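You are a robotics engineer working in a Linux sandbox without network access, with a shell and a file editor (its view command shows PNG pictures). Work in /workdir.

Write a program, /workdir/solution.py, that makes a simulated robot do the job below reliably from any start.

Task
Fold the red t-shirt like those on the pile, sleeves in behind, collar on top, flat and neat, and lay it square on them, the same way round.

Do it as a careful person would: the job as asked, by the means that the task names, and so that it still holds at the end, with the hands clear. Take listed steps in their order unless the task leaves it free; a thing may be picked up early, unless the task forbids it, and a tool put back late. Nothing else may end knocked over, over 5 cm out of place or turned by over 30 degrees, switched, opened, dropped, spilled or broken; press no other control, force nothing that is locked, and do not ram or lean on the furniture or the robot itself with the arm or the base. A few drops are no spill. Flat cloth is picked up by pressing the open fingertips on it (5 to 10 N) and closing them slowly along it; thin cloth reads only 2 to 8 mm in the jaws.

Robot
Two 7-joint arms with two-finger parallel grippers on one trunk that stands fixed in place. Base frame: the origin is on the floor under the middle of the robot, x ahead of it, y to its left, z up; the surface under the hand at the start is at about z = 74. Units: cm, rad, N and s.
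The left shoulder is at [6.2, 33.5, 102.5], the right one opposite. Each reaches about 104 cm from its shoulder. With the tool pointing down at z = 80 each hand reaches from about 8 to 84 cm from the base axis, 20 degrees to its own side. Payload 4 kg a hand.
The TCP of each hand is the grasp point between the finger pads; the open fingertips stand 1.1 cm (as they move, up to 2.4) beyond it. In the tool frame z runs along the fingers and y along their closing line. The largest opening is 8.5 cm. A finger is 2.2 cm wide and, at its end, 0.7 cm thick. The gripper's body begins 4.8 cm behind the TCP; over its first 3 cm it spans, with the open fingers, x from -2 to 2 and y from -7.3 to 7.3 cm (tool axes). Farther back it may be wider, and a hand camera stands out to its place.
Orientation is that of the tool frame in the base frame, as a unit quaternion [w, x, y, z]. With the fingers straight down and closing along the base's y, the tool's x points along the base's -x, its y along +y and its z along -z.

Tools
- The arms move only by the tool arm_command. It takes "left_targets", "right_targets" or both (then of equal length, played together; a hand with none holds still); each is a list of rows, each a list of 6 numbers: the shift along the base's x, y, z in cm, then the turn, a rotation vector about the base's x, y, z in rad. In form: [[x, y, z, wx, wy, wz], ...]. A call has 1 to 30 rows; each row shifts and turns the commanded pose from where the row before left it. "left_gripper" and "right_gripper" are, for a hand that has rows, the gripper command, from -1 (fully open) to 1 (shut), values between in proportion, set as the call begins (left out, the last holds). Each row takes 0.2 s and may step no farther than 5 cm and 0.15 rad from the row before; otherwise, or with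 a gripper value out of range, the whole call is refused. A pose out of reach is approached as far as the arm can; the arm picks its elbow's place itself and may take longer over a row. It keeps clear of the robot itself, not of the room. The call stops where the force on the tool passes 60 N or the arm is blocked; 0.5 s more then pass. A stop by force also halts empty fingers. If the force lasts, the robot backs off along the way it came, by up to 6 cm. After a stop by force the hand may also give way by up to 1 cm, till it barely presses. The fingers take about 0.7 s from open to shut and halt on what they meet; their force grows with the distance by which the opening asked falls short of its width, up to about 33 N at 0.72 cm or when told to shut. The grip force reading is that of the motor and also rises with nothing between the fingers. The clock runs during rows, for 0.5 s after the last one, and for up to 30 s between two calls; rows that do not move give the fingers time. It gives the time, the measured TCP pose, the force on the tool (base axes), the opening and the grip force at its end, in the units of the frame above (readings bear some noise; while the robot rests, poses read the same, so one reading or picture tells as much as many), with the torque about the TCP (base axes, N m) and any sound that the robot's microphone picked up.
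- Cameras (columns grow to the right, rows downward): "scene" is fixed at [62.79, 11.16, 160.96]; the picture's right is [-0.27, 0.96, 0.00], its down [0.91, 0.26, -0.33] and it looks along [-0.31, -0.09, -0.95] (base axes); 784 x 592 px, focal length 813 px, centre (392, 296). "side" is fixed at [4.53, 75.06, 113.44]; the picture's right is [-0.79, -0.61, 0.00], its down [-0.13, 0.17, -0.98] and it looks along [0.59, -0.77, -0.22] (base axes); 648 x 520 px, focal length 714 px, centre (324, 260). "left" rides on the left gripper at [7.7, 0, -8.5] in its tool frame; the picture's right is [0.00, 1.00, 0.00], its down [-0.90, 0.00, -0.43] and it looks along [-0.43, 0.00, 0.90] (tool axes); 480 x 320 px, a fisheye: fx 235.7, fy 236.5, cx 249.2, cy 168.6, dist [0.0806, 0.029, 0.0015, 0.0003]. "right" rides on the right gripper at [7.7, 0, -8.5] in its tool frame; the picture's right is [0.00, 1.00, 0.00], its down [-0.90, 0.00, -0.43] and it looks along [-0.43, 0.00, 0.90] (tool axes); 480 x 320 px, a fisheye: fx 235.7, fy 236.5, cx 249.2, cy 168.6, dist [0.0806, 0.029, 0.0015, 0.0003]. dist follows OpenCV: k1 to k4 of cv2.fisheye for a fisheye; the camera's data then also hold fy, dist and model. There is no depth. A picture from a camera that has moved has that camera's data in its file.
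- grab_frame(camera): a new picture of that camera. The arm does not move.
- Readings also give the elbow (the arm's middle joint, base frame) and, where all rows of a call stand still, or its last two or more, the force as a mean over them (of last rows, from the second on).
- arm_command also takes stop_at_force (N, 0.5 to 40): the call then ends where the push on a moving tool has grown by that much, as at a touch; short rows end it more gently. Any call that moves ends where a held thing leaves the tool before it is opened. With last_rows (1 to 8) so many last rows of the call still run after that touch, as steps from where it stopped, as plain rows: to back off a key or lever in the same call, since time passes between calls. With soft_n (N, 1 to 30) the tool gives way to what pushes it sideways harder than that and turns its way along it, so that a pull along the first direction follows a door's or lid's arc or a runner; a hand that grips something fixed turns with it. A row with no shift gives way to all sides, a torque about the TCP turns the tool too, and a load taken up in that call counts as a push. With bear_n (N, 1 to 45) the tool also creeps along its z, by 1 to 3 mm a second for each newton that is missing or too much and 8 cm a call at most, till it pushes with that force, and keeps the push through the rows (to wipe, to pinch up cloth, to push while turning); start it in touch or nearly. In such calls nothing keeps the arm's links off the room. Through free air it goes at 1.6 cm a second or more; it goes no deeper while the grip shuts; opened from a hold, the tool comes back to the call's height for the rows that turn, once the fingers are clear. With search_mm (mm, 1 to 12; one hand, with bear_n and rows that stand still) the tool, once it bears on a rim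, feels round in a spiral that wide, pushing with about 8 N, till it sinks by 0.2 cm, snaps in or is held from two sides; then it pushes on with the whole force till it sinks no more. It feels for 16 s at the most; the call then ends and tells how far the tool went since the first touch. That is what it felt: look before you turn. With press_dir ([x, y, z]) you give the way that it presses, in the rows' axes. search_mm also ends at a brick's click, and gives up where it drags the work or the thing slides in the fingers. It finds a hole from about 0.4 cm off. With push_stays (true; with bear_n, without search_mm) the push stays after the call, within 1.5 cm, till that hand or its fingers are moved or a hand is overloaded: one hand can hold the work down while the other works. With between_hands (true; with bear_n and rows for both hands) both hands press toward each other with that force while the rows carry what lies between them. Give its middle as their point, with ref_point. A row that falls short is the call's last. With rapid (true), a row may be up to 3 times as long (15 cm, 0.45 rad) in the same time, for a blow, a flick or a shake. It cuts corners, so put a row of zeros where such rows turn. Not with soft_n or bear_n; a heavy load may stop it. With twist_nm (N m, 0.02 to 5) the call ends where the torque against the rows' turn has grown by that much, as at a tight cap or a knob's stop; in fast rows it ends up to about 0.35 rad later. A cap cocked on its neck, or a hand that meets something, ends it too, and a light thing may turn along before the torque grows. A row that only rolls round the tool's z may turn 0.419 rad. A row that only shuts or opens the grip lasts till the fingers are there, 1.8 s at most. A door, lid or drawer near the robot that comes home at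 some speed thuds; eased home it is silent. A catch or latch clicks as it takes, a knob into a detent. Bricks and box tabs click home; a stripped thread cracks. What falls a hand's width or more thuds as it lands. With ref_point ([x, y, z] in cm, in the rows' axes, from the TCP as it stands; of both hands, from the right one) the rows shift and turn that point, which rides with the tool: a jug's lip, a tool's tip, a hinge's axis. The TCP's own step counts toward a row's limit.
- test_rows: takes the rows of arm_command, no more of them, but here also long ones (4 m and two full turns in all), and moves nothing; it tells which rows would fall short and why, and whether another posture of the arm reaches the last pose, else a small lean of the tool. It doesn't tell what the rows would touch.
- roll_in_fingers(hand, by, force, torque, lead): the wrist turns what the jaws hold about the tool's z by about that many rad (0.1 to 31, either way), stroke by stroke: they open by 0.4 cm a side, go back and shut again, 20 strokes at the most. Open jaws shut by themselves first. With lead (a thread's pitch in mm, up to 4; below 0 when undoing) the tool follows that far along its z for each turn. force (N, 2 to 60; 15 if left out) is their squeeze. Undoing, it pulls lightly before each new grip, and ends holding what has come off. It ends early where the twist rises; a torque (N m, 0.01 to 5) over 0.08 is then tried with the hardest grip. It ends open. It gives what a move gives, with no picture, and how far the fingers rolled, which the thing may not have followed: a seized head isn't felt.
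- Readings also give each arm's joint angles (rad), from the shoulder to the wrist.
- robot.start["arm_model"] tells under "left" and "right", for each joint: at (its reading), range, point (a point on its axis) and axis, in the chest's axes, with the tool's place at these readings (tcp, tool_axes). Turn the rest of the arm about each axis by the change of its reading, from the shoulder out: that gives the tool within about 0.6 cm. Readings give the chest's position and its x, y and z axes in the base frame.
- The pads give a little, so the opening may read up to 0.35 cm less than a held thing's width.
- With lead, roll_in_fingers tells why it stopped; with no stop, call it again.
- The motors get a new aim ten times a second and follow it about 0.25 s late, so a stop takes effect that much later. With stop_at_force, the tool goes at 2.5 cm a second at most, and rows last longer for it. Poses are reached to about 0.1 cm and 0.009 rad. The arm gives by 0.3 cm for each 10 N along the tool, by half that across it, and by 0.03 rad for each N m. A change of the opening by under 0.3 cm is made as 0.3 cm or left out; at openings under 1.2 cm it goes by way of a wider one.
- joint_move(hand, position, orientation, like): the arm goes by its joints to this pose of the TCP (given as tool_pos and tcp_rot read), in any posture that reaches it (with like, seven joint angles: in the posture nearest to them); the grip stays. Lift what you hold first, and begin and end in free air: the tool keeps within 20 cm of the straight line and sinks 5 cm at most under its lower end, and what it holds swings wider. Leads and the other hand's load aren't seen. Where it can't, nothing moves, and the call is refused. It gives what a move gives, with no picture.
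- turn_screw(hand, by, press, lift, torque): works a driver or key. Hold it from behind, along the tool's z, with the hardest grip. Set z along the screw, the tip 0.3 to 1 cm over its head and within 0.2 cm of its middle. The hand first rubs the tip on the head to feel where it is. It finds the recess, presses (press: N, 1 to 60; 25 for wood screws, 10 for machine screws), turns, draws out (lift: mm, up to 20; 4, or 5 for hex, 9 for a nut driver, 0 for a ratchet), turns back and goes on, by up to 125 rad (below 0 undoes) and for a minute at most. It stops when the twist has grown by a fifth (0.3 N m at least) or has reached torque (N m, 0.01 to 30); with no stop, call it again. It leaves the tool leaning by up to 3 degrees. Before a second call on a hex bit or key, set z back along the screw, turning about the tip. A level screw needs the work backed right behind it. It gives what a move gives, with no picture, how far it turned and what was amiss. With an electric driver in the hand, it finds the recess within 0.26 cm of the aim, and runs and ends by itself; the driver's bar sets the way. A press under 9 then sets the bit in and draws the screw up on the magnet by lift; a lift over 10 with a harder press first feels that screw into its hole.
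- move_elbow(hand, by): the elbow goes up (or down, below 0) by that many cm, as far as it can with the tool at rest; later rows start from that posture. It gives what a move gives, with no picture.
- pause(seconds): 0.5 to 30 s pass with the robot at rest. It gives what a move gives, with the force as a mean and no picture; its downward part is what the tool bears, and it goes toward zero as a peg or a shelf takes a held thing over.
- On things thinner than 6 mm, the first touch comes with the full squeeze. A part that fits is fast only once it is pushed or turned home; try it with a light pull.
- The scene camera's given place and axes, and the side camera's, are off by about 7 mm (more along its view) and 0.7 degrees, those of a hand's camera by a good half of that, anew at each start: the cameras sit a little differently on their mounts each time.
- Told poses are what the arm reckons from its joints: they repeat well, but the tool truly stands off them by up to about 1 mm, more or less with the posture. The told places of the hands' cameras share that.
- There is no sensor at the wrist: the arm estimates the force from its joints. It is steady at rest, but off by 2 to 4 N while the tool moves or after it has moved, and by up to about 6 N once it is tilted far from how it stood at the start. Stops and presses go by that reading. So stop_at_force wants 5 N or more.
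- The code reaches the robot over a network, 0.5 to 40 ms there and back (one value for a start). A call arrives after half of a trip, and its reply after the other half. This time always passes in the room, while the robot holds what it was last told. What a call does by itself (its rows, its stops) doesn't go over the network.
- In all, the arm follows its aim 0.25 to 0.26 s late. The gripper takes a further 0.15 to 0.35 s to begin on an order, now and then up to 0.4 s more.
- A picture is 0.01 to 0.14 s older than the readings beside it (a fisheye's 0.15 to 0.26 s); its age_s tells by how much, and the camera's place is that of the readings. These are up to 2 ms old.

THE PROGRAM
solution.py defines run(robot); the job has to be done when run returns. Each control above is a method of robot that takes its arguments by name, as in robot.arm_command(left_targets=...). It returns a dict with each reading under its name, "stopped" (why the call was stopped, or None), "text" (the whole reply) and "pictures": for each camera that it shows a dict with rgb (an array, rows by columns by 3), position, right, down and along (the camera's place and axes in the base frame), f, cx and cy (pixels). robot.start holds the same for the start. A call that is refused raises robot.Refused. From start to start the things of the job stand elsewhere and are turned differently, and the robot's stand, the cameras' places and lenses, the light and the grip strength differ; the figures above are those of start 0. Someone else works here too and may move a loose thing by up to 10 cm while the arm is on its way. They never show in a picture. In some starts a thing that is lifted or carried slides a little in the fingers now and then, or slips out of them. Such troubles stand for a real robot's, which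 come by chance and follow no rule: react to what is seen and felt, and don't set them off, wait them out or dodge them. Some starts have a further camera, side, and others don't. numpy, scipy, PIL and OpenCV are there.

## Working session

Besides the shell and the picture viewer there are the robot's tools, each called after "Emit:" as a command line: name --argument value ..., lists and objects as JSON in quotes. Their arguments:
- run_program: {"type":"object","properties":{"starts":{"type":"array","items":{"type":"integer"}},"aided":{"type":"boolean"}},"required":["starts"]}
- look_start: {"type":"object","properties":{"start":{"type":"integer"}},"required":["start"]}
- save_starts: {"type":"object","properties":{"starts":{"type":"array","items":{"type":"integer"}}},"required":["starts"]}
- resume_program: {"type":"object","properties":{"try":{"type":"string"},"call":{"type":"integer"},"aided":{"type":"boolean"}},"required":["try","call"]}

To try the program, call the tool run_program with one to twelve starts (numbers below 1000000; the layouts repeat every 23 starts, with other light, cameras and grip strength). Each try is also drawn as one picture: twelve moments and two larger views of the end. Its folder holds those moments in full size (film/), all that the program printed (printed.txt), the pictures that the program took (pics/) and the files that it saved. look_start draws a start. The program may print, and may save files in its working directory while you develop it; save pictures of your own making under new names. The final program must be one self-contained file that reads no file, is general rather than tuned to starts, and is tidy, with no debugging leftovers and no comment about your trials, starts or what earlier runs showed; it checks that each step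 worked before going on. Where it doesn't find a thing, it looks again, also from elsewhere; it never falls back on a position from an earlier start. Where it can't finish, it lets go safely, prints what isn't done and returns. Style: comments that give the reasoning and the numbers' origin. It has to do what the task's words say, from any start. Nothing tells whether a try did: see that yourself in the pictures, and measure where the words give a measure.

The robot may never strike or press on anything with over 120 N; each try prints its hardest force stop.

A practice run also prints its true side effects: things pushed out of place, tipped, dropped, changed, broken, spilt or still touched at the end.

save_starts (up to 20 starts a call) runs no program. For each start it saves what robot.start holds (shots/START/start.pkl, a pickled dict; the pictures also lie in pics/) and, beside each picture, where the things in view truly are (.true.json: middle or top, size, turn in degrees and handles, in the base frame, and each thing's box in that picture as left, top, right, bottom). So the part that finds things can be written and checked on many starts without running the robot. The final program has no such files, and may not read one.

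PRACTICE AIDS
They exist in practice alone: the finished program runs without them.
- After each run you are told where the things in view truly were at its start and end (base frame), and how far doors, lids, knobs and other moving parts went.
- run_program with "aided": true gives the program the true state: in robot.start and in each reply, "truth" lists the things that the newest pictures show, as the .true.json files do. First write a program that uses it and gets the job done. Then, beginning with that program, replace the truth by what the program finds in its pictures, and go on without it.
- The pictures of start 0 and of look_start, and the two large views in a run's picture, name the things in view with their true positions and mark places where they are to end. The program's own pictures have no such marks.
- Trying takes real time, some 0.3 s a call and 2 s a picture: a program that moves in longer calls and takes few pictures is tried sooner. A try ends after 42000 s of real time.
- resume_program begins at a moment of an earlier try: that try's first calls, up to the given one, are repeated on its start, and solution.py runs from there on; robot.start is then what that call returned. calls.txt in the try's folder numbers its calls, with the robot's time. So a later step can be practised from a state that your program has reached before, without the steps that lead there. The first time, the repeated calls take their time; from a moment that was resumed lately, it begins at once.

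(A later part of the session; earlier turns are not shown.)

```bash
cd /workdir; cat w/a_motion.py; cat w/x_log.py w/x_var.py w/x_b11.py
```

```text
"""Folds the red t-shirt and lays it on the pile.

The heap is drawn out and spread by its corners till the hem lies free. Hung by the hem, the shirt
is laid flat on its face. Both sides are folded onto its back and the shoulders onto the hem, and
both hands carry it to the pile. Lengths are in cm, angles in rad.
"""
import re
from contextlib import suppress
from functools import cache
from itertools import product

import cv2
import numpy as np
from scipy import ndimage
from scipy.spatial.transform import Rotation

LEFT, RIGHT = "left", "right"
HANDS = (LEFT, RIGHT)
SIDE = {LEFT: 1, RIGHT: -1}
OTHER = {LEFT: RIGHT, RIGHT: LEFT}
UP = np.array([0.0, 0.0, 1.0])


class Mishap(Exception):
    """A step did not work as planned; the job starts again from a fresh look."""


class Missed(Mishap):
    """The cloth was not where the fingers went for it; the step can be tried again."""


def require(condition, otherwise):
    if not condition:
        raise Mishap(otherwise)


# ---------------------------------------------------------------- plane geometry

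def unit(a):
    return np.stack([np.cos(a), np.sin(a)], -1)


def angle(v):
    v = np.asarray(v)
    return np.arctan2(v[..., 1], v[..., 0])


def wrap(a):
    return (a + np.pi) % (2 * np.pi) - np.pi


def length(v):
    return np.linalg.norm(v, axis=-1)


def placed(place, points):
    """Points (u ahead, v to the left) of the frame place = (x, y, turn), in the base frame."""
    place, points = np.asarray(place, float), np.asarray(points, float)
    ahead, left = unit(place[..., 2]), unit(place[..., 2] + np.pi / 2)
    return place[..., :2] + points[..., :1] * ahead + points[..., 1:] * left


def seen_from(place, points):
    """The inverse of placed."""
    d = np.asarray(points, float) - place[:2]
    return np.stack([d @ unit(place[2]), d @ unit(place[2] + np.pi / 2)], -1)


def ahead_of(place, by):
    return place + np.r_[by * unit(place[2]), 0]


def mirrored(half):
    return half + [(u, -v) for u, v in half[::-1]]


def lattice(us, vs):
    return np.stack(np.meshgrid(us, vs, indexing="ij"), -1)


def along_line(points, step):
    """Evenly spaced points along a polyline."""
    points = np.asarray(points, float)
    run = np.r_[0, np.cumsum(length(np.diff(points, axis=0)))]
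    at = np.arange(0, run[-1], step)
    return np.stack([np.interp(at, run, column) for column in points.T], -1)


# ---------------------------------------------------------------- the arms
# A pose is (x, y, z, heading, lean x, lean y): the place of the shut fingertips, the compass
# direction of the camera's side of the hand, and how far the fingers point away from straight down.

SHOULDER = {hand: np.array([6.2, 33.4 * SIDE[hand], 102.5]) for hand in HANDS}
UPPER_ARM, FOREARM, HAND_LENGTH = 42.1, 31.45, 33.35    # from the joints of the arm model
FULL_STRETCH = 71.0                                     # shoulder to wrist; the elbow is straight at 73.5
TIP = 2.4                                               # shut fingertips beyond the TCP
CAMERA = np.array([7.7, 0.0, -8.5 - TIP])               # from the fingertips, in tool axes
WIDE_OPEN = 8.5


def tool_axes(pose):
    c, s = unit(pose[3])
    straight_down = np.array([[c, s, 0], [s, -c, 0], [0, 0, -1.0]])
    return Rotation.from_rotvec([pose[5], -pose[4], 0]).as_matrix() @ straight_down


def bearing(hand, point):
    return angle(np.asarray(point)[..., :2] - SHOULDER[hand][:2])


def raised(pose, by):
    return pose + np.array([0, 0, by, 0, 0, 0])


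def nearer_hand(point):
    return min(HANDS, key=lambda hand: length(point - SHOULDER[hand][:2]))


def wrist(point, lean):
    tilt = length(lean)[..., None]
    return point - HAND_LENGTH * np.concatenate([lean * np.sinc(tilt / np.pi), -np.cos(tilt)], -1)


def stretch(hand, point, lean):
    return length(wrist(point, lean) - SHOULDER[hand])


def cramp(hand, point, lean):
    """How far the wrist is too near. The elbow shuts at 30 cm, and an upright upper arm makes
    the shoulder spin round: the wrist keeps 7.5 cm more than a forearm from that elbow."""
    arm = wrist(point, lean) - SHOULDER[hand]
    return np.maximum(np.maximum(33 - length(arm), FOREARM + 7.5 - length(arm - UPPER_ARM * UP)), 0)


def elbow(hand, joint):
    """The elbow's place for a wrist at `joint`: up, in the upright plane through shoulder and wrist."""
    reach = length(joint - SHOULDER[hand])[..., None]
    arm = (joint - SHOULDER[hand]) / reach
    above = UP - arm * arm[..., 2:]
    rise = np.arccos(np.minimum((reach ** 2 + UPPER_ARM ** 2 - FOREARM ** 2) / (2 * reach * UPPER_ARM), 1))
    return SHOULDER[hand] + UPPER_ARM * (np.cos(rise) * arm + np.sin(rise) * above / length(above)[..., None])


def in_air(hand, xy, z, heading, lean=(0.0, 0.0)):
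    """The pose at a point with the given lean, changed along the arm as little as the arm allows."""
    point, extra = np.r_[xy, z], np.arange(-0.9, 1.8, 0.01)
    # At the very end of its reach the hand has to point along the arm.
    leans = np.clip(2 - extra / 0.6, 0, 1)[:, None] * lean + extra[:, None] * unit(bearing(hand, xy))
    need, joint = stretch(hand, point, leans), wrist(point, leans)
    bend = np.arccos(np.clip(((joint - elbow(hand, joint)) * (point - joint)).sum(1) / FOREARM / HAND_LENGTH, -1, 1))
    # The wrist bends by 2.04 rad at most.
    beyond = np.maximum(need - max(69.0, need.min() + 0.6), 0) + cramp(hand, point, leans) + 200 * np.maximum(bend - 1.97, 0)
    return np.r_[point, heading, leans[np.argmin(beyond + np.abs(extra))]]


def facing_out(hand, xy, heading, later=0.0):
    """Of the two headings along a line, the one that points away from the shoulder halfway
    through a later turn of the wrist."""
    out = bearing(hand, xy) - later / 2
    return out + (heading - out + np.pi / 2) % np.pi - np.pi / 2


def on_cloth(hand, xy, z, heading, opening, lean=np.zeros(2)):
    """The pose that sets the open fingers down at height z, or None if out of reach.

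    To reach farther the hand adds to the given lean only square to its closing line, which keeps
    both tips at their heights; where that is not enough, its heading gives way toward the arm's.
    """
    pitch, roll = lean @ unit(heading), lean @ unit(heading + np.pi / 2)
    short = np.interp(opening, [0, 2, 4, 6, 8.5], [0, 0.05, 0.23, 0.55, 1.3])    # open fingers are shorter
    z += (opening / 2 + 0.35) * abs(np.sin(roll)) - short
    off = heading - bearing(hand, xy)
    way = 1 if abs(off) < np.pi / 2 else -1
    for share, most in ((0, 0.6), (0.25, 0.6), (0.5, 0.6), (0.75, 0.7), (1, 1.1)):
        turned = heading - share * ((off + np.pi / 2) % np.pi - np.pi / 2)
        # Leaning back by over 0.6 rad would bring the camera down on the table.
        for tilt in way * np.arange(way * pitch, most if way > 0 else 0.6, 0.02):
            # A leaning finger, 2.2 cm wide, stands on one corner.
            point = np.r_[xy + 0.5 * np.clip(4 * tilt, -1, 1) * unit(turned), z + 1.1 * abs(np.sin(tilt))]
            lean = tilt * unit(turned) + roll * unit(turned + np.pi / 2)
            if max(stretch(hand, point + dz * UP, lean) for dz in (0, 2.5)) < FULL_STRETCH:
                return np.r_[point, turned, lean]
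    return None


class Arms:
    """Moves the hands through poses and keeps track of where they were sent."""

    def __init__(self, robot):
        self.robot, self.reading = robot, robot.start
        self.aim = {hand: self.unwound(hand) for hand in HANDS}
        self.mount = {hand: np.zeros(6) for hand in HANDS}

    def call(self, control, **arguments):
        try:
            self.reading = control(**arguments)
        except self.robot.Refused as refusal:
            raise Mishap("a move was refused: %s" % refusal) from None

    def unwound(self, hand):
        """The measured pose; the last joint tells which way round its heading is wound."""
        wound = -SIDE[hand] * self.reading[hand + "_joint angles"][6]
        return self.measured(hand, bearing(hand, self.reading[hand + "_tool_pos"]) + wound)

    def untangle(self):
        """An arm whose shoulder is turned round backward soon meets its limits: turn it forward."""
        for hand in HANDS:
            if abs(self.reading[hand + "_joint angles"][0]) > 1.5:
                pose = np.r_[SHOULDER[hand] + (40, 0, 4), 0, 0, 0]
                turn = np.roll(Rotation.from_matrix(tool_axes(pose)).as_quat(), 1)
                self.call(self.robot.joint_move, hand=hand, position=(pose[:3] + TIP * UP).tolist(),
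                          orientation=turn.tolist(), like=[0, 0.35, 0, 1.45, 0, 1.4, 0])
                self.aim[hand] = self.unwound(hand)

    def raise_elbows(self):
        """Over many moves an elbow drifts sideways, toward the other arm or a wall: bring it back up."""
        for hand in HANDS:
            pose = self.aim[hand]
            square = unit(bearing(hand, wrist(pose[:3], pose[4:])) + np.pi / 2)
            if abs((self.reading[hand + "_elbow"] - SHOULDER[hand])[:2] @ square) > 12:
                self.call(self.robot.move_elbow, hand=hand, by=30)

    def measured(self, hand, heading):
        axes = Rotation.from_quat(np.roll(self.reading[hand + "_tcp_rot"], -1)).as_matrix()
        fingers = axes[:, 2]
        lean = unit(angle(fingers)) * np.arccos(np.clip(-fingers[2], -1, 1))
        upright = Rotation.from_rotvec([-lean[1], lean[0], 0]).apply(axes[:, 0])
        tip = self.reading[hand + "_tool_pos"] + TIP * fingers
        return np.r_[tip, heading + wrap(angle(upright) - heading), lean]

    def opening(self, hand):
        return self.reading[hand + "_gripper_width"]

    def holds(self, hand):
        """Shut fingers read 0 when empty, and from 0.07 to 1 with cloth between them."""
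        return 0.03 < self.opening(hand) < 1.8

    def holds_firmly(self, hand):
        """Fingers that stall on under 2 mm of cloth before their force has built up lose it."""
        return self.holds(hand) and (self.opening(hand) > 0.2 or self.reading[hand + "_gripper_force"] > 8)

    @staticmethod
    def rows(start, end, count):
        poses = np.linspace(start, end, count + 1)
        axes = np.array([tool_axes(pose) for pose in poses])
        shifts = np.diff(poses[:, :3] - TIP * axes[:, :, 2], axis=0)
        turns = Rotation.from_matrix(axes[1:] @ axes[:-1].transpose(0, 2, 1)).as_rotvec()
        return np.hstack([shifts, turns])

    def move(self, paths, opening=None, patience=5, **options):
        """Takes each hand through its list of poses, all in step; opening is set at the start."""
        rows, sent = {hand: [] for hand in paths}, {hand: [self.aim[hand]] for hand in paths}
        for poses in zip(*paths.values()):
            count = 1
            while True:
                leg = {h: self.rows(sent[h][-1], pose, count) for h, pose in zip(paths, poses)}
                every = np.vstack(list(leg.values()))
                excess = max(length(every[:, :3]).max() / 4.95, length(every[:, 3:]).max() / 0.148)
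                if excess <= 1:
                    break
                count = max(count + 1, int(count * excess))
            for hand, pose in zip(paths, poses):
                rows[hand] += leg[hand].tolist()
                sent[hand] += list(np.linspace(sent[hand][-1], pose, count + 1)[1:])
        total = max(map(len, rows.values()), default=0)
        if opening is not None:
            options.update({hand + "_gripper": 1 - 2 * opening / WIDE_OPEN for hand in paths})
        for first in range(0, total, 30):
            last = min(first + 30, total)
            targets = {hand + "_targets": rows[hand][first:last] for hand in paths}
            self.call(self.robot.arm_command, **targets, **options)
            # A row that the arm can't quite reach ends the call; a few such rows are passed over.
            short = re.search(r"out of reach.*?row (\d+)", self.reading["text"])
            last, trouble = first + int(short[1]) if short else last, self.reading["stopped"]
            for hand in paths:
                passed = np.array(sent[hand][first:last + 1])
                nearest = passed[np.argmin(length(passed[:, :3] - self.reading[hand + "_tool_pos"]))]
                self.aim[hand] = self.measured(hand, nearest[3])
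                if length(self.aim[hand][:3] - passed[-1, :3]) > 3 or short and not patience:
                    trouble = trouble or "the %s hand fell short" % hand
            require(not trouble, trouble)
            if short:
                return self.move({hand: sent[hand][last + 1:] for hand in paths}, None, patience - 1, **options)
            self.aim.update({hand: sent[hand][last] for hand in paths})

    def picture(self, hand):
        """A picture by this hand's camera, with balls that cover the other arm."""
        shot = dict(self.robot.grab_frame(camera=hand)["pictures"][hand], hand=hand)
        pose = self.aim[OTHER[hand]]
        axes = tool_axes(pose)
        limb = [pose[:3] - 4 * axes[:, 2], pose[:3] - HAND_LENGTH * axes[:, 2],
                self.reading[OTHER[hand] + "_elbow"], SHOULDER[OTHER[hand]]]
        shot["balls"] = [(point, 7.5) for point in along_line(limb, 7)] + [(pose[:3] + axes @ CAMERA, 5)]
        return remounted(shot, self.mount[hand])


# ======== development logging
import time, traceback, json, sys
_log=open('log.txt','a'); _n=[0]; _truth={}; _t0=time.time()
def LOG(*a):
    _log.write(' '.join(str(np.round(x,2).tolist()) if isinstance(x,(np.ndarray,float,np.floating)) else str(x) for x in a)+'\n'); _log.flush()
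def DRAW(name,view,shape=None,pts=(),lines=()):
    im=sum(rgb*w[...,None] for rgb,w in view.layers)/(view.weight[...,None]+1e-9)
    im=np.ascontiguousarray(np.uint8(im)[::-1,::-1,::-1]); n=im.shape[0]
    px=lambda p: tuple(int(round(v)) for v in (n-1-(np.asarray(p)[:2]-view.origin)/view.cell)[::-1])
    for sh in ([] if shape is None else shape if isinstance(shape,list) else [shape]):
        for p in sh.outline[::2]: cv2.circle(im,px(p),0,(0,255,255),-1)
    for p in pts: cv2.circle(im,px(p),3,(255,0,0),1)
    for l in lines:
        for p in l: cv2.circle(im,px(p),0,(255,255,255),-1)
    _n[0]+=1; cv2.imwrite('d%02d_%s.png'%(_n[0],name),im)
def _wrap(cls,name,before=None,after=None):
    f=getattr(cls,name)
    def g(self,*a,**k):
        if before: before(self,*a,**k)
        r=f(self,*a,**k)
        if after: after(self,r,*a,**k)
        return r
    setattr(cls,name,g)
def _red():
    t=_truth.get('red'); return '' if not t else 'TRUTH c%s n%s open %s top %s'%(t['own_corners'],t['neck'],t['lies_open'],t['top_z'])
def SCENE(s,name):
    for cam in ('scene','side'):
        if cam in s.arms.robot.start['pictures']:
            im=s.arms.robot.grab_frame(camera=cam)['pictures'][cam]['rgb']; _n[0]+=1; cv2.imwrite('d%02d_%s_%s.jpg'%(_n[0],name,cam),np.ascontiguousarray(im[...,2::-1]))
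_stage=['']; SOFT=()
def HOOK(s,n,m):
    r=s.arms.robot.r
    if n in type(r).__dict__: getattr(r,n)(m,s)
def _begin(m):
    def f(s,*a,**k):
        _stage[0]=m; LOG('##',m,'t',s.arms.reading['time'],'real',round(time.time()-_t0)); HOOK(s,'on_begin',m)
    return f
for _m in ('survey','fetch_back','draw_out','lay_by_corners','lay_by_hem','turn_over','take_side','fold_in_half','lay_on_pile','check_result','put_down'):
    _wrap(Job,_m,before=_begin(_m),after=(lambda m:lambda s,r,*a,**k:HOOK(s,'on_end',m))(_m))
_wrap(Job,'survey',after=lambda s,r:(DRAW('survey',s.shirt.view,[s.shirt],[r]),LOG('table',s.table.place,s.table.long,s.table.wide)))
_wrap(Job,'feel_height',after=lambda s,r,*a:LOG('height',r,a[0]))
_wrap(Job,'calibrate',after=lambda s,r,*a:LOG('mount',*[s.arms.mount[h]*[1,1,1,57,57,57] for h in HANDS]))
def _pile(s,r,*a):
    p=s.pile; t=_truth.get('teal'); DRAW('pile',p.shape.view,p.shape,lines=[placed(p.place,folded_outline(p.long,p.wide))])
    LOG('pile',p.place,p.long,p.wide,'misfit',p.misfit,*(('err',seen_from(np.r_[t['centre'][:2],np.radians(t['yaw']+90)],p.place[:2]),np.degrees(wrap(p.place[2]-np.radians(t['yaw']+90)))) if t else ()))
_wrap(Job,'look_at_pile',after=_pile)
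_wrap(Job,'look_at_shirt',after=lambda s,r,*a,**k:(DRAW('shirt_'+_stage[0],r.view,r),LOG('shirt area',r.area,_red())))
_wrap(Planner,'best_place',after=lambda s,r,c,f:LOG('place',r,'cost',s.crowding(r[None],along_line(c+c[:1],7),2)[0],f(r[None])[0]))
_wrap(Job,'pinch',before=lambda s,g,*a,**k:(DRAW('pinch_'+_stage[0],s.shirt.view,s.shirt,[p for p,_ in g.values()]),LOG('pinch',*[x for h,(p,a) in g.items() for x in (h,p,a)])),
      after=lambda s,r,g,*a,**k:LOG('   got',*[(s.arms.opening(h),s.arms.reading[h+'_gripper_force'],np.round(length(s.arms.aim[h][4:]),2).item()) for h in g]))
def _locate(s,r):
    own=seen_from(s.place,s.shirt.outline)
    LOG('   = place',s.place,'misfit',r,'ends',np.array([own[:,0].min(),own[:,0].max()]),'wide',np.array([own[:,1].max(),own[:,1].min()]),'edges',*s.shirt.sides(s.place,(19,10,0,-5,-10,-16)).T.round(1),_red())
    if _stage[0]!='lay_by_hem': SCENE(s,_stage[0])
_wrap(Job,'locate',after=_locate)
_wrap(Job,'neckline',after=lambda s,r:LOG('   = front',r))
def _packet(s,r):
    p=s.packet.place; edge=lambda u,k:length(s.shirt.edge(placed(p,(u,0)),unit(p[2]+k*np.pi/2))-placed(p,(u,0)))
    LOG('   = packet',p,'size',s.packet.long,s.packet.wide,'misfit',s.packet.misfit,'edges',*[np.array([edge(u,k) for u in (7,3,0,-7)]).round(1) for k in (1,-1)],_red())
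    if _stage[0]!='check_result': SCENE(s,'packet')
def _always(name,log):
    f=getattr(Job,name)
    def g(s,*a):
        try: return f(s,*a)
        except Mishap: raise
        finally:
            if not isinstance(sys.exc_info()[1],_Late): log(s,None)
    setattr(Job,name,g)
_always('check_folded',_packet)
_wrap(Job,'hem_offsets',after=lambda s,r,*a:LOG('   = offsets',r[:,0].astype(int),r[:,1]))
_wrap(Job,'pull_nearer',before=lambda s,*a:setattr(s,'_t',s.place[2]),after=lambda s,r,*a:LOG('   = swing',40*(s.place[2]-s._t)))
_wrap(Job,'lead',after=lambda s,r,*a:_stage[0] in ('lay_on_pile','take_side','fold_in_half') and (LOG('   led',_red()),SCENE(s,'led_'+_stage[0])))
def _result(s,r):
    own=seen_from(s.pile.place,s.shirt.outline); LOG('   = result lo',own.min(0),'hi',own.max(0),'pile',np.array([s.pile.long,s.pile.wide])/2,'area',s.shirt.area,_red())
    LOG(json.dumps(_truth)); DRAW('result',s.shirt.view,s.shirt,lines=[placed(s.pile.place,folded_outline(s.pile.long,s.pile.wide))]); SCENE(s,'result')
_always('check_result',_result)
_ms=match_shirt
def match_shirt(sh):
    p,sc=_ms(sh); near=lambda c:{h:sh.corner_near(placed(p,1.15*c*(1,k))) for h,k in SIDE.items()}; hem,sl=near(HEM_CORNER),near(SLEEVE_TIP)
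    LOG('   = match',p,sc,'area',sh.area,'hem',np.array([length(seen_from(p,hem[h])-HEM_CORNER*(1,k)) for h,k in SIDE.items()]),'strain',strain_at(hem),strain_at(sl),strain_at(swapped(sl)),'span',length(sl[LEFT]-sl[RIGHT])); return p,sc
_ch=cheapest
def cheapest(c):
    r=_ch(c); LOG('choice',r,c[r][0]); return r
_rq=require
def require(ok,why):
    if not ok and why in SOFT: LOG('SOFT',why)
    else: _rq(ok,why)
_init=Mishap.__init__
Mishap.__init__=lambda s,*a:(LOG('MISHAP',*a),_init(s,*a))[1]
class _Late(BaseException): pass
class _Spy:
    def __init__(s,robot): s.r=robot; s.start=robot.start; s.Refused=robot.Refused; s.t=robot.start['time']; s.see(robot.start)
    def see(s,r):
        for t in r.get('truth',[]) or []:
            for k in ('red','teal','grey'):
                if k+' t-shirt' in t['name']: _truth[k]=t
    def grab_frame(s,**a):
        r=s.r.grab_frame(**a); s.see(r); return r
    def __getattr__(s,n): return getattr(s.r,n)
    def joint_move(s,**a):
        r=s.r.joint_move(**a); h=a['hand']; LOG('joint_move',r['time'],r['stopped'],r[h+'_tool_pos'],r[h+'_joint angles']); s.t=r['time']; return r
    def move_elbow(s,**a):
        r=s.r.move_elbow(**a); h=a['hand']; LOG('move_elbow',h,r['time'],r['stopped'],r[h+'_tool_pos'],r[h+'_elbow'],r[h+'_joint angles']); s.t=r['time']; return r
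    def arm_command(s,**a):
        if time.time()>DEADLINE: raise _Late()
        t=time.time(); r=s.r.arm_command(**a); hs=[h for h in HANDS if h+'_targets' in a]
        LOG(f"  t={r['time']} dt={r['time']-s.t:.1f} rows={len(a[hs[0]+'_targets'])} real={time.time()-t:.0f}",r['stopped'] or '',*[f"{h[0].upper()} {r[h+'_tool_pos']} F{r[h+'_force']} w={r[h+'_gripper_width']} g={r[h+'_gripper_force']} J{np.round(r[h+'_joint angles'],1).tolist()} E{np.round(r[h+'_elbow']).astype(int).tolist()}".replace(', ',',') for h in hs])
        s.t=r['time']
        for l in r['text'].split('\n'):
            if l and not any(l.startswith(x) for x in ('time','left_','right_','chest','left joints','right joints')): LOG('      !',l)
        pass
        return r
_run=run
def run(robot):
    try:
        spy=_Spy(robot); main(spy)
    except _Late: LOG('LATE'); print('LATE')
    except Exception: LOG(traceback.format_exc()); print(traceback.format_exc()[-400:])
    LOG('END real',round(time.time()-_t0))
UNTUCK=RESHUT=False
def main(robot): _run(robot)

_HEAP={0:53.6,1:65.7,2:62.7,3:51.0,4:65.4,5:59.5,6:56.3,7:62.1,8:49.0,9:63.3,10:41.0,11:56.4,12:52.0,13:67.9,14:57.7,15:59.9,16:48.8,17:60.9,18:62.3,19:63.6,20:66.2,21:52.0,22:68.4}
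_PILE={0:(58.7,-20.1),1:(66.9,-8),2:(67.1,-50),3:(47.5,-30.7),4:(57.3,-22.4),5:(51.6,-26.6),6:(48.2,-31.2),7:(61.3,-37.2),8:(47.2,-29.7),9:(53.1,-34.7),10:(53,-47.5),11:(60.3,-34.7),12:(56.6,-53.2),13:(48.9,-61.2),14:(65.1,-16.2),15:(43.6,-25.9),16:(54.8,-57.4),17:(52.3,-29.2),18:(58.9,-37.6),19:(68.7,-0.6),20:(58.5,-35.3),21:(45.1,-38.9),22:(76.6,-31.4)}
def _layout(job):
    return min(_PILE,key=lambda k:np.hypot(*(np.array(_PILE[k])-job.pile.place[:2]))+abs(_HEAP[k]-job.shirt.middle[0])/4)
def _vary(job,r):
    k=_layout(job); v=VARIANTS.get(k,{}); globals().update(v); LOG('layout',k,v)
_wrap(Job,'get_bearings',after=_vary)
SOFT=("the shirt lies askew","a side fold is not straight","the folded shirt is not square","the folded shirt is not of the pile's size","the shirt does not lie square on the pile","the pile is not covered")
ATTEMPTS=1
VARIANTS={}
SOFT=(); ATTEMPTS=2; _att=[0]
_wrap(Job,'attempt',before=lambda s:(_att.__setitem__(0,_att[0]+1),LOG('#### attempt',_att[0])))
VARIANTS={k:dict(UNTUCK=k in (0,3,7,8,12,15,19),RESHUT=k in (0,3,5,8,10,13,20)) for k in range(23)}
```

```bash
cd /workdir; cat w/b_vision.py w/c_plan.py
```

```text
# ---------------------------------------------------------------- seeing

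CAMERA_AXES = ("right", "down", "along")


def resample(shot, points):
    """A picture's colours at these points, and how well it sees each (0: not at all)."""
    rays = (points - shot["position"]).astype(np.float32)
    x, y, z = (rays @ np.float32(shot[axis]) for axis in CAMERA_AXES)
    scale, last_row = 1 / z, shot["rgb"].shape[0] - 1
    if "dist" in shot:
        # A hand's camera is a fisheye, and the fingers fill its picture from 25 rows under the centre on.
        off_axis = np.hypot(x, y) + 1e-6
        theta = np.arctan2(off_axis, z)
        scale = theta * np.polyval(np.r_[shot["dist"][::-1], 1].astype(np.float32), theta ** 2) / off_axis
        last_row = shot["cy"] + 22
    col = np.float32(shot["cx"] + shot["f"] * scale * x)
    row = np.float32(shot["cy"] + shot.get("fy", shot["f"]) * scale * y)
    rgb = cv2.remap(np.ascontiguousarray(shot["rgb"][..., :3]), col, row, cv2.INTER_LINEAR)
    border = np.minimum(np.minimum(col, shot["rgb"].shape[1] - 1 - col), np.minimum(row, last_row - row))
    distance = length(rays)
    weight = np.clip(border / 12, 0, 1) * (rays[..., 2] / distance) ** 4 * (30 / distance) ** 2
    for centre, radius in shot.get("balls", []):
        to_ball = np.float32(centre - shot["position"])
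        nearest = np.clip(rays @ to_ball / distance, 0, distance)
        weight[to_ball @ to_ball - 2 * nearest * (rays @ to_ball) / distance + nearest ** 2 < radius ** 2] = 0
    return rgb, weight


def chroma(rgb):
    """log(R/G) and log(G/B): these stay the same in light and shade."""
    return -np.diff(np.log(np.float32(rgb) + 4), axis=-1)


def redness(rgb):
    """1 for the shirt, 0 for all else. log(RB/G^2) is about 0.6 for red and 0 or less for wood."""
    tint = chroma(rgb)
    return np.clip((np.minimum(tint[..., 0] - tint[..., 1], tint[..., 0] - 0.2) - 0.1) / 0.3, 0, 1)


def disc(radius):
    return cv2.getStructuringElement(cv2.MORPH_ELLIPSE, (2 * int(radius) + 1,) * 2)


def remounted(shot, error):
    """The picture's data with the camera shifted (cm) and turned (rad) along its own axes."""
    axes = np.array([shot[name] for name in CAMERA_AXES])
    turned = Rotation.from_rotvec(error[3:] @ axes).apply(axes)
    return dict(shot, position=shot["position"] + error[:3] @ axes, **dict(zip(CAMERA_AXES, turned)))


def mount_errors(shots, points, bare, cell):
    """The error of each hand camera's mount: that which makes the grain of the bare table fall
    on the same places in all pictures. Least squares, from coarse to fine."""
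    expected = np.tile([0.4, 0.4, 0.4, 0.006, 0.006, 0.006], 2)     # 4 mm and 0.35 degrees
    errors = np.zeros(12)
    for blur in np.array([0.8, 0.8, 0.8, 0.5, 0.5, 0.5, 0.3, 0.3, 0.3]) / cell:
        grains, weights, slopes = [], [], []
        for shot in shots:
            own = slice(0, 6) if shot["hand"] == LEFT else slice(6, 12)
            shot = remounted(shot, errors[own])
            rgb, weight = resample(shot, points)
            light, valid = np.log(rgb.sum(-1, dtype=np.float32) + 30), np.float32(bare & (weight > 0))
            fine, coarse = (cv2.GaussianBlur(light * valid, (0, 0), s) / (cv2.GaussianBlur(valid, (0, 0), s) + 1e-6)
                            for s in (blur, 2 * blur))
            grain, weight = fine - coarse, np.sqrt(weight) * cv2.erode(valid, disc(3 * blur))
            # How the grain at each point changes if the ray to it shifts or turns with the camera.
            rays, (dx, dy) = (points - shot["position"])[::2, ::2], np.array(np.gradient(grain, cell))[:, ::2, ::2]
            change = np.dstack([-dx, -dy, (dx * rays[..., 0] + dy * rays[..., 1]) / rays[..., 2]])
            axes = np.array([shot[name] for name in CAMERA_AXES])
            slope = np.zeros(dx.shape + (12,))
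            slope[..., own] = np.dstack([change @ axes.T, np.cross(rays, change) @ axes.T])
            grains.append(grain[::2, ::2, None]), weights.append(weight[::2, ::2, None]), slopes.append(slope)
        weights = np.array(weights)
        both = np.concatenate([slopes, grains], -1)
        both -= (both * weights).sum(0) / (weights.sum(0) + 1e-9)
        # Shadows and glints differ between the pictures, and count less.
        rows = (both * np.sqrt(weights / (1 + (both[..., 12:] / 0.01) ** 2)))[weights[..., 0] > 0] / 0.05
        normal = rows.T @ rows
        errors -= np.linalg.solve(normal[:12, :12] + np.diag(expected ** -2.0), normal[:12, 12] + errors / expected ** 2)
    return {LEFT: errors[:6], RIGHT: errors[6:]}


class TopView:
    """Several pictures thrown onto the level z and merged, as if seen from straight above."""

    def __init__(self, shots, centre, half, z, cell=0.2):
        self.cell, self.z, self.origin = cell, z, np.asarray(centre[:2], float) - half
        steps = np.arange(0, 2 * half, cell)
        self.xy = self.origin + lattice(steps, steps)
        points = np.dstack([self.xy, np.full(self.xy.shape[:2], z)])
        self.layers = [resample(shot, points) for shot in shots]
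        self.weight = sum(weight for _, weight in self.layers)

    def merged(self, score):
        return sum(score(rgb) * weight for rgb, weight in self.layers) / (self.weight + 1e-9)

    def at(self, image, points):
        """The image's values at points of the base frame."""
        index = np.rint((np.asarray(points) - self.origin) / self.cell).astype(int)
        index = np.clip(index, 0, image.shape[0] - 1)
        return image[index[..., 0], index[..., 1]]

    def shape(self, mask, thinnest=0.4):
        """The largest patch of a mask, or None if there is none."""
        mask = cv2.morphologyEx(np.uint8(mask), cv2.MORPH_OPEN, disc(thinnest / self.cell))
        contours, _ = cv2.findContours(mask, cv2.RETR_EXTERNAL, cv2.CHAIN_APPROX_NONE)
        contour = max(contours, key=cv2.contourArea, default=None)
        if contour is None or cv2.contourArea(contour) * self.cell ** 2 < 40:
            return None
        return Shape(self, contour)

    def red(self):
        return self.shape(self.merged(redness) > 0.5)


class Shape:
    """A patch on a top view, with its outline running anticlockwise in steps of STEP."""

    STEP = 0.5

    def __init__(self, view, contour):
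        self.view = view
        self.mask = cv2.drawContours(np.zeros(view.weight.shape, np.uint8), [contour], 0, 1, -1)
        self.area = self.mask.sum() * view.cell ** 2
        self.middle = view.xy[self.mask > 0].mean(0)
        inner, outer = (cv2.distanceTransform(m, cv2.DIST_L2, 5) for m in (self.mask, 1 - self.mask))
        self.signed = (inner - outer - (self.mask - 0.5)) * view.cell
        points = view.origin + contour[:, 0, ::-1] * view.cell
        if cv2.contourArea(np.float32(points), True) < 0:
            points = points[::-1]
        points = sum(np.roll(points, k, 0) for k in range(-2, 3)) / 5
        self.outline = along_line(np.vstack([points, points[:1]]), self.STEP)

    def depth(self, points):
        """How far inside the outline the points lie (below 0: outside)."""
        return self.view.at(self.signed, points)

    def whole(self):
        """Whether the pictures show all round the patch."""
        unseen = np.pad(self.view.weight[1:-1, 1:-1] <= 0, 1, constant_values=True)
        return not (unseen & (self.signed > -1)).any()

    def edge(self, start, direction):
        """The point where a ray from inside leaves the patch."""
        ray = start + np.arange(0, 60, 0.1)[:, None] * direction
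        return ray[np.argmax(self.depth(ray) < 0)]

    def sides(self, place, us):
        """How far the patch reaches to the left and to the right of a frame's axis, at each u."""
        ways, middles = unit(place[2] + np.array([1, -1]) * np.pi / 2), placed(place, [(u, 0) for u in us])
        return np.array([[length(self.edge(middle, way) - middle) for way in ways] for middle in middles])

    def corners(self):
        """The outline's points where it turns by over 0.4 rad within 3.5 cm."""
        k = int(3.5 / self.STEP)
        turn = wrap(angle(np.roll(self.outline, -k, 0) - self.outline)
                    - angle(self.outline - np.roll(self.outline, k, 0)))
        around = np.max([np.roll(turn, shift) for shift in range(-k, k + 1)], 0)
        return self.outline[(turn >= around) & (turn >= min(0.4, turn.max()))]

    def corner_near(self, point):
        return min(self.corners(), key=lambda corner: length(corner - point))

    def inside_of(self, tip, by):
        """The point `by` in from a tip, toward the middle of the cloth round it, and that direction."""
        near = tip + lattice(*[np.arange(-4, 4.1, 0.25)] * 2).reshape(-1, 2)
        near = near[(length(near - tip) < 4) & (self.depth(near) > 0)]
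        inward = angle(near.mean(0) - tip)
        return tip + by * unit(inward), inward

    def fit(self, border, place, shift, turn):
        """The place, near the given one, that lays the border on the outline, and the mean misfit."""
        for _ in range(4):
            steps = np.linspace(-1, 1, 13)
            grid = np.stack(np.meshgrid(shift * steps, shift * steps, turn * steps), -1).reshape(-1, 3)
            points = placed((place + grid)[:, None], border)
            # Beyond 2 cm a point belongs to some other edge, and must not pull.
            misfit = np.minimum(np.abs(self.depth(points)), 2).mean(1) + 1e-3 * length(grid[:, :2])
            place = place + grid[np.argmin(misfit)]
            shift, turn = shift / 3, turn / 3
        return place, misfit.min()


class Box:
    """A rectangle on the table: its place (middle and direction) and size."""

    def __init__(self, place, long, wide):
        self.place, self.long, self.wide = place, long, wide

    def distance(self, points):
        """How far points lie outside it (below 0: inside)."""
        beyond = np.abs(seen_from(self.place, points)) - (self.long / 2, self.wide / 2)
        return length(np.maximum(beyond, 0)) + np.minimum(beyond.max(-1), 0)


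def find_table_and_pile(view, shirt):
    """The table top as a Box, and the patch on it that is neither wood nor red (or None)."""
    tint = np.dstack([view.merged(lambda rgb: chroma(rgb)[..., k]) for k in (0, 1)])
    wood = np.median(tint[(length(view.xy - shirt.middle) < 35) & (view.weight > 0)], axis=0)
    warmth = tint @ wood / (wood @ wood)
    light = view.merged(lambda rgb: np.log(rgb.sum(-1) + 30.0))
    dyed = (length(tint - warmth[..., None].clip(0, 1) * wood) > 0.3) & (view.weight > 0)
    plain = (view.weight > 0) & (cv2.dilate(np.uint8(dyed), disc(3 / view.cell)) == 0)
    # Going out from the shirt in each direction, the table ends at the first long straight line
    # across which colour and brightness jump: by 0.4 or more, where planks and shadows give 0.25.
    out, across, turns = np.arange(4, 120, 0.5), np.arange(-30, 30.1, 2), np.radians(np.arange(360))
    edges = []
    for turn in turns:
        points = placed(np.r_[shirt.middle, turn], lattice(out, across))
        warm, bright, known = (view.at(image, points) for image in (warmth, light, plain))
        jump = (warm[:-4] - warm[4:] + np.abs(bright[:-4] - bright[4:])) * (known[:-4] & known[4:])
        line = np.percentile(jump, 40, axis=1)
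        first = np.argmax(line >= min(0.35, 0.9 * line.max()))
        at = first + np.argmax(line[first:first + 5])
        edges.append((out[at + 2], np.minimum(jump[at], 1).mean()) if line[at] > 0.15 else (out[-1], 0))
    edges = np.array(edges).reshape(4, 90, 2)
    best = np.argmax(edges[..., 1].sum(0))
    ahead, left, behind, right = edges[:, best, 0]
    middle = placed(np.r_[shirt.middle, turns[best]], ((ahead - behind) / 2, (left - right) / 2))
    table = Box(np.r_[middle, turns[best]], ahead + behind, left + right)
    other = (length(tint - wood) > 0.3) & (view.weight > 0) & (table.distance(view.xy) < -2) & (shirt.signed < -1)
    return table, view.shape(other & dyed, thinnest=4) or view.shape(other, thinnest=6)


def folded_outline(long, wide):
    """A folded shirt round its middle. The shoulders slope by 2 cm and the neck dips by 1.1."""
    u, v = long / 2, wide / 2
    half = [(-u, 0), (0.5 - u, v - 1.2), (2 - u, v - 0.6), (u - 2, v), (u - 1, 6.2), (u, 5.1), (u - 0.8, 2.8), (u - 1.1, 0)]
    return along_line(half + [(a, -b) for a, b in half[-2::-1]], 0.7)


class Folded(Box):
    """The box of a folded shirt, directed toward its collar; that may be known to lie `about` so."""

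    def __init__(self, shape, about=None):
        self.shape, self.area, fits = shape, shape.area, []
        turns = np.radians(cv2.minAreaRect(np.float32(shape.outline))[2]) + np.arange(4) * np.pi / 2
        for turn in turns if about is None else [turns[np.argmax(np.cos(turns - about))]]:
            place = np.r_[shape.middle, wrap(turn)]
            own = seen_from(place, shape.outline)
            place[:2] = placed(place, (own.min(0) + own.max(0)) / 2)
            fits.append(shape.fit(folded_outline(*np.ptp(own, axis=0)), place, 1.0, 0.1))
        self.place, self.misfit = min(fits, key=lambda fit: fit[1])
        self.long, self.wide = np.ptp(seen_from(self.place, shape.outline), axis=0)


# The red shirt laid flat, measured in pictures of it. Its own frame lies in its middle, with u
# running from the collar to the hem.
SHIRT_LENGTH, SHIRT_WIDTH = 43.0, 30.5
HALF = SHIRT_LENGTH / 2
HEM_CORNER, SLEEVE_TIP = np.array([HALF, SHIRT_WIDTH / 2]), np.array([-11, 24.2])
SHIRT = mirrored([HEM_CORNER, (-3.3, 15.6), (-2.6, 19.8), SLEEVE_TIP, (-17, 14.5), (-20.3, 6.4), (-HALF, 5.3), (-20.4, 2)])


def match_shirt(shirt):
    """The place of a flat shirt that has most of its outline in common with a partly folded one,
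    and that share of it. Cloth outside the flat shirt counts against a place."""
    border = along_line(SHIRT + SHIRT[:1], 2.0)
    outward = unit(angle(np.roll(border, -1, 0) - np.roll(border, 1, 0)) - np.pi / 2)
    spots, matches = shirt.middle + lattice(*[np.arange(-12, 12.1, 1.2)] * 2).reshape(-1, 2), []
    for turn in np.radians(np.arange(-180, 180, 4)):
        places = np.c_[spots, np.full(len(spots), turn)]
        inner, outer, beyond = (shirt.depth(placed(places[:, None], border + by * outward)) > 0 for by in (-1.3, 1.3, 3.5))
        share = (inner & ~outer).mean(1) - beyond.mean(1)
        matches.append((places[np.argmax(share)], share.max()))
    return max(matches, key=lambda match: match[1])


def seam_strength(view, curve, places):
    """For each place of a curve, how much darker the cloth is on it than 0.6 cm to either side."""
    brightness = cv2.GaussianBlur(view.merged(lambda rgb: np.log(rgb.sum(-1) + 12.0)), (0, 0), 0.15 / view.cell)
    normal = unit(angle(np.gradient(curve, axis=0)) + np.pi / 2)
    on, inner, outer = (view.at(brightness, placed(places[:, None], curve + k * normal)) for k in (0, -0.6, 0.6))
    return np.clip(np.minimum(inner, outer) - on, -0.04, 0.04).mean(1)


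def find_neck(view, guess):
    """The front neckline's place (midway between the collar's tips) near a guess, and how
    clearly it stands out from the plain cloth, in standard deviations."""
    arc = np.linspace(-1.25, 1.25, 31)
    curve = np.stack([-5.6 * np.cos(arc), 5.7 * np.sin(arc)], -1)
    grid = np.stack(np.meshgrid(np.arange(-2.5, 2.6, 0.2), np.arange(-4, 4.1, 0.2), [0]), -1).reshape(-1, 3)
    places = np.c_[placed(guess, grid[:, :2]), guess[2] + grid[:, 2]]
    strength = seam_strength(view, curve, places)
    spread = 1.5 * np.median(np.abs(strength - np.median(strength)))
    return places[np.argmax(strength)], (strength.max() - np.median(strength)) / spread



# ---------------------------------------------------------------- planning
# A cost tells, for each of many places of the shirt, how awkward a step is: 0 is easy, 10 is hard.
# The shirt's place is its middle, directed from the collar to the hem.

TABLE_Z = 74.0          # as the task gives it; good enough for planning, and felt before any pinch
CUFF_AT = -9.6          # the sleeves' ends are pinched this far along the shirt, near their tips
CUFF_SLANT = 0.3        # the sleeves' ends face this far from square, toward the hem
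PACKET_ROLL = 0.28      # the lean that sets one finger on the folded shirt (1 cm up) and one beside it, 4 cm off
# The shirt is taken by its sides three times, and drawn that way: {distance: cost} for each time.
# A sleeve is tucked under by up to 5 cm, and unrolls as the shirt moves off it by twice that.
UNROLL = {4: 25, 8: 8, 11: 0.5, 13: 0, 15: 0.3, 18: 0.7, 21: 1.2}
DRAWS = (UNROLL, UNROLL, {0: 0, 3: 1, 6: 1.3, 9: 1.6, 12: 1.9})
# Before it is folded in half it may be pulled nearer by its shoulders: {distance: cost}.
PULLS = {0: 0, 4: 0.6, 8: 0.8, 12: 1, 16: 1.2, 20: 1.5, 24: 1.9}

GRID_START, GRID_STEP, GRID_SIZE = np.array([30, -60, -1.5]), np.array([3, 3, 0.1]), (20, 43, 31)
GRID = GRID_START + GRID_STEP * np.indices(GRID_SIZE).reshape(3, -1).T


def tabled(costs):
    """A function that looks up costs given on GRID. They are blurred a little, since cloth lands
    about 1 cm and 0.04 rad off its aim."""
    table = ndimage.gaussian_filter(costs.reshape(GRID_SIZE), 0.4)
    return lambda places: ndimage.map_coordinates(table, ((places - GRID_START) / GRID_STEP).T, order=1, cval=1e4)


def shifted(places, u, v):
    return np.c_[placed(places, (u, v)), places[:, 2]]


def posture(hand, xy, height=0.0, inward=None, roll=0.0):
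    """The cost of having the fingertips at the points xy, and points along the arm there.
    A hand that pinches along the direction `inward` may lean for reach only square to it."""
    tip = np.c_[xy, np.full(len(xy), TABLE_Z + height + 2.5)]
    way = unit(bearing(hand, xy) if inward is None else facing_out(hand, xy, inward + np.pi / 2))
    aside = 0 if inward is None else roll * unit(inward)
    # The least lean that brings the wrist within reach, by the law of cosines.
    span = np.c_[xy - HAND_LENGTH * aside, tip[:, 2]] - SHOULDER[hand]
    out, down = (span[:, :2] * way).sum(1), -span[:, 2]
    cosine = (length(span) ** 2 + HAND_LENGTH ** 2 - FULL_STRETCH ** 2) / (2 * HAND_LENGTH * np.hypot(out, down))
    tilt = np.clip(np.arctan2(out, down) - np.arccos(np.clip(cosine, -1, 1)), 0, 1.3 if height else 1.0)
    lean = tilt[:, None] * way + aside
    joint = wrist(tip, lean)
    bend = elbow(hand, joint)
    limb = np.concatenate([np.linspace(tip, joint, 5)[1:], np.linspace(joint, bend, 5)[1:],
                           np.linspace(bend, SHOULDER[hand], 5)[2:4]])
    # Pinches are sure up to a lean of 0.3 rad; held cloth minds a lean less.
    cost = (np.maximum(tilt - (0.6 if height else 0.3), 0) / 0.25) ** 2
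    cost += 5 * np.maximum(stretch(hand, tip, lean) - FULL_STRETCH, 0) ** 2 + (cramp(hand, tip, lean) / 5) ** 2
    return cost, np.float32(limb)


def strain(postures):
    """The cost of {hand: posture}. The arms must neither meet nor cross."""
    (left_cost, left), (right_cost, right) = postures[LEFT], postures[RIGHT]
    room = np.float32([7.5] * 8 + [6] * 2)[:, None]      # round hand and forearm, and round the upper arm
    gap = np.min([(np.sqrt(np.einsum("ijk,ijk->ij", right - point, right - point)) - room).min(0) - own
                  for point, own in zip(left, room)], 0)
    crossed = np.all([bearing(hand, right[3]) > bearing(hand, left[3]) for hand in HANDS], 0)
    return left_cost + right_cost + (np.minimum(gap, 0) / 1.5) ** 2 + 100 * crossed


def strain_at(points):
    """The cost of pinching at {hand: point}."""
    return strain({hand: posture(hand, point[None]) for hand, point in points.items()})[0]


def swapped(points):
    return {hand: points[OTHER[hand]] for hand in HANDS}


def side_by_side(places, u, v, height=0.0, inward=None, roll=0.0):
    """The cost of the hands at (u, v) and (u, -v); `inward` is the left one's, from the axis."""
    return strain({hand: posture(hand, placed(places, (u, side * v)), height,
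                                 None if inward is None else places[:, 2] + side * inward, roll)
                   for hand, side in SIDE.items()})


def one_side(places, at_cuff, cuff, corner, height=0.0):
    """The cost of the hands at a cuff and a hem corner that lie so far to the left of the axis."""
    inward = places[:, 2] - np.sign(cuff) * np.array([[np.pi / 2 + CUFF_SLANT], [np.pi / 2]])
    return strain({hand: posture(hand, placed(places, point), height, None if height else way)
                   for hand, point, way in zip((at_cuff, OTHER[at_cuff]), ((CUFF_AT, cuff), (19.3, corner)), inward)})


def least(costs):
    return np.min(list(costs.values()), 0)


def cheapest(costs):
    return min(costs, key=lambda choice: costs[choice][0])


class Planner:
    """Chooses where on the table to work, so that the later steps are in reach too."""

    def __init__(self, table, pile):
        self.table, self.pile = table, pile
        self.after_pull, self.after_draw = cache(self.after_pull), cache(self.after_draw)

    def crowding(self, places, points, slack=0):
        """The cost of having cloth at these points. It should lie 4 cm from the pile and the table's
        near edge, though `slack` less will do, and 11 cm (a hand) from edges where walls may stand."""

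        def to_edges(spots):
            own = seen_from(self.table.place, spots)
            return np.hstack([(self.table.long / 2, self.table.wide / 2) - sign * own for sign in (1, -1)])

        near, cost = np.argmin(to_edges(np.zeros(2))), 0
        for point in points:
            spot = placed(places, point)
            edges = to_edges(spot)
            lack = np.maximum(4 - np.minimum(edges[:, near], self.pile.distance(spot) - 1), 0)
            cost = cost + 0.2 * lack + (np.maximum(lack - slack, 0) / 1.5) ** 2
            cost = cost + (np.maximum(11 - np.delete(edges, near, 1).min(1), 0) / 2.5) ** 2
        return cost

    def best_place(self, cloth, steps):
        """The cheapest place for the outline `cloth`; `steps` gives the costs of working there."""
        outline = along_line(cloth + cloth[:1], 7)
        cost = 0.3 * np.abs(GRID[:, 2]) + self.crowding(GRID, np.vstack([outline, outline[::3] / 2, [(0, 0)]]), 2)
        return GRID[np.argmin(tabled(cost + steps(GRID))(GRID))]

    def side_costs(self, places, taken):
        """The cost of all that is left to do, for each way of taking the next side: (side, draw,
        hand at the cuff). `taken` lists the sides taken so far."""
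        costs, cuff = {}, 23 if taken else 20
        for side, hand in product([-taken[-1]] if taken else [1, -1], HANDS):
            now = one_side(places, hand, side * cuff, side * 14.7)
            now += self.crowding(places, [(CUFF_AT, side * (cuff + 1.6)), (19.3, side * 16.3)], 2)
            for draw, price in DRAWS[len(taken)].items():
                # In a draw the shirt also creeps 0.7 cm toward its hem.
                costs[side, draw, hand] = now + price + self.after_draw((*taken, side), hand)(shifted(places, 0.7, side * draw))
        return costs

    def after_draw(self, taken, hand):
        """The cost of all that follows the last of these draws. The sleeve in hand may pass over the pile."""
        side = taken[-1]
        cost = one_side(GRID, hand, side * 22, side * 14.7, 2) + self.crowding(GRID, [(CUFF_AT, side * 22)], 13)
        cost += self.crowding(GRID, [(u, side * 15) for u in (HALF, 9, -3)], 3) + self.crowding(GRID, [(-19, side * 9)], 6)
        if len(taken) > 1:
            cost += one_side(GRID, hand, -side * 4, side * 5.5, 2)
        return tabled(cost + least(self.side_costs(GRID, taken) if len(taken) < len(DRAWS) else self.half_costs(GRID)))

    def half_costs(self, places):
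        """The cost of folding in half and lifting, for each pull."""
        now = side_by_side(places, -19, 7.5, 0, 0) + self.crowding(places, mirrored([(-21, 7.5)]), 2)
        return {pull: now + price + self.after_pull()(shifted(places, -pull, 0)) for pull, price in PULLS.items()}

    def after_pull(self):
        """The cost of all that follows the pull. The shoulders in hand may pass the table's edge."""
        hands = side_by_side(GRID, -19, 7.5, 2) + side_by_side(GRID, 24, 7.5) + side_by_side(GRID, 19, 8, 0, -np.pi / 2, PACKET_ROLL)
        return tabled(hands + self.crowding(GRID, mirrored([(HALF + 7, 9), (19, 13), (0, 9)]), 1)
                      + self.crowding(GRID, mirrored([(-14, 9)]), 12))
```

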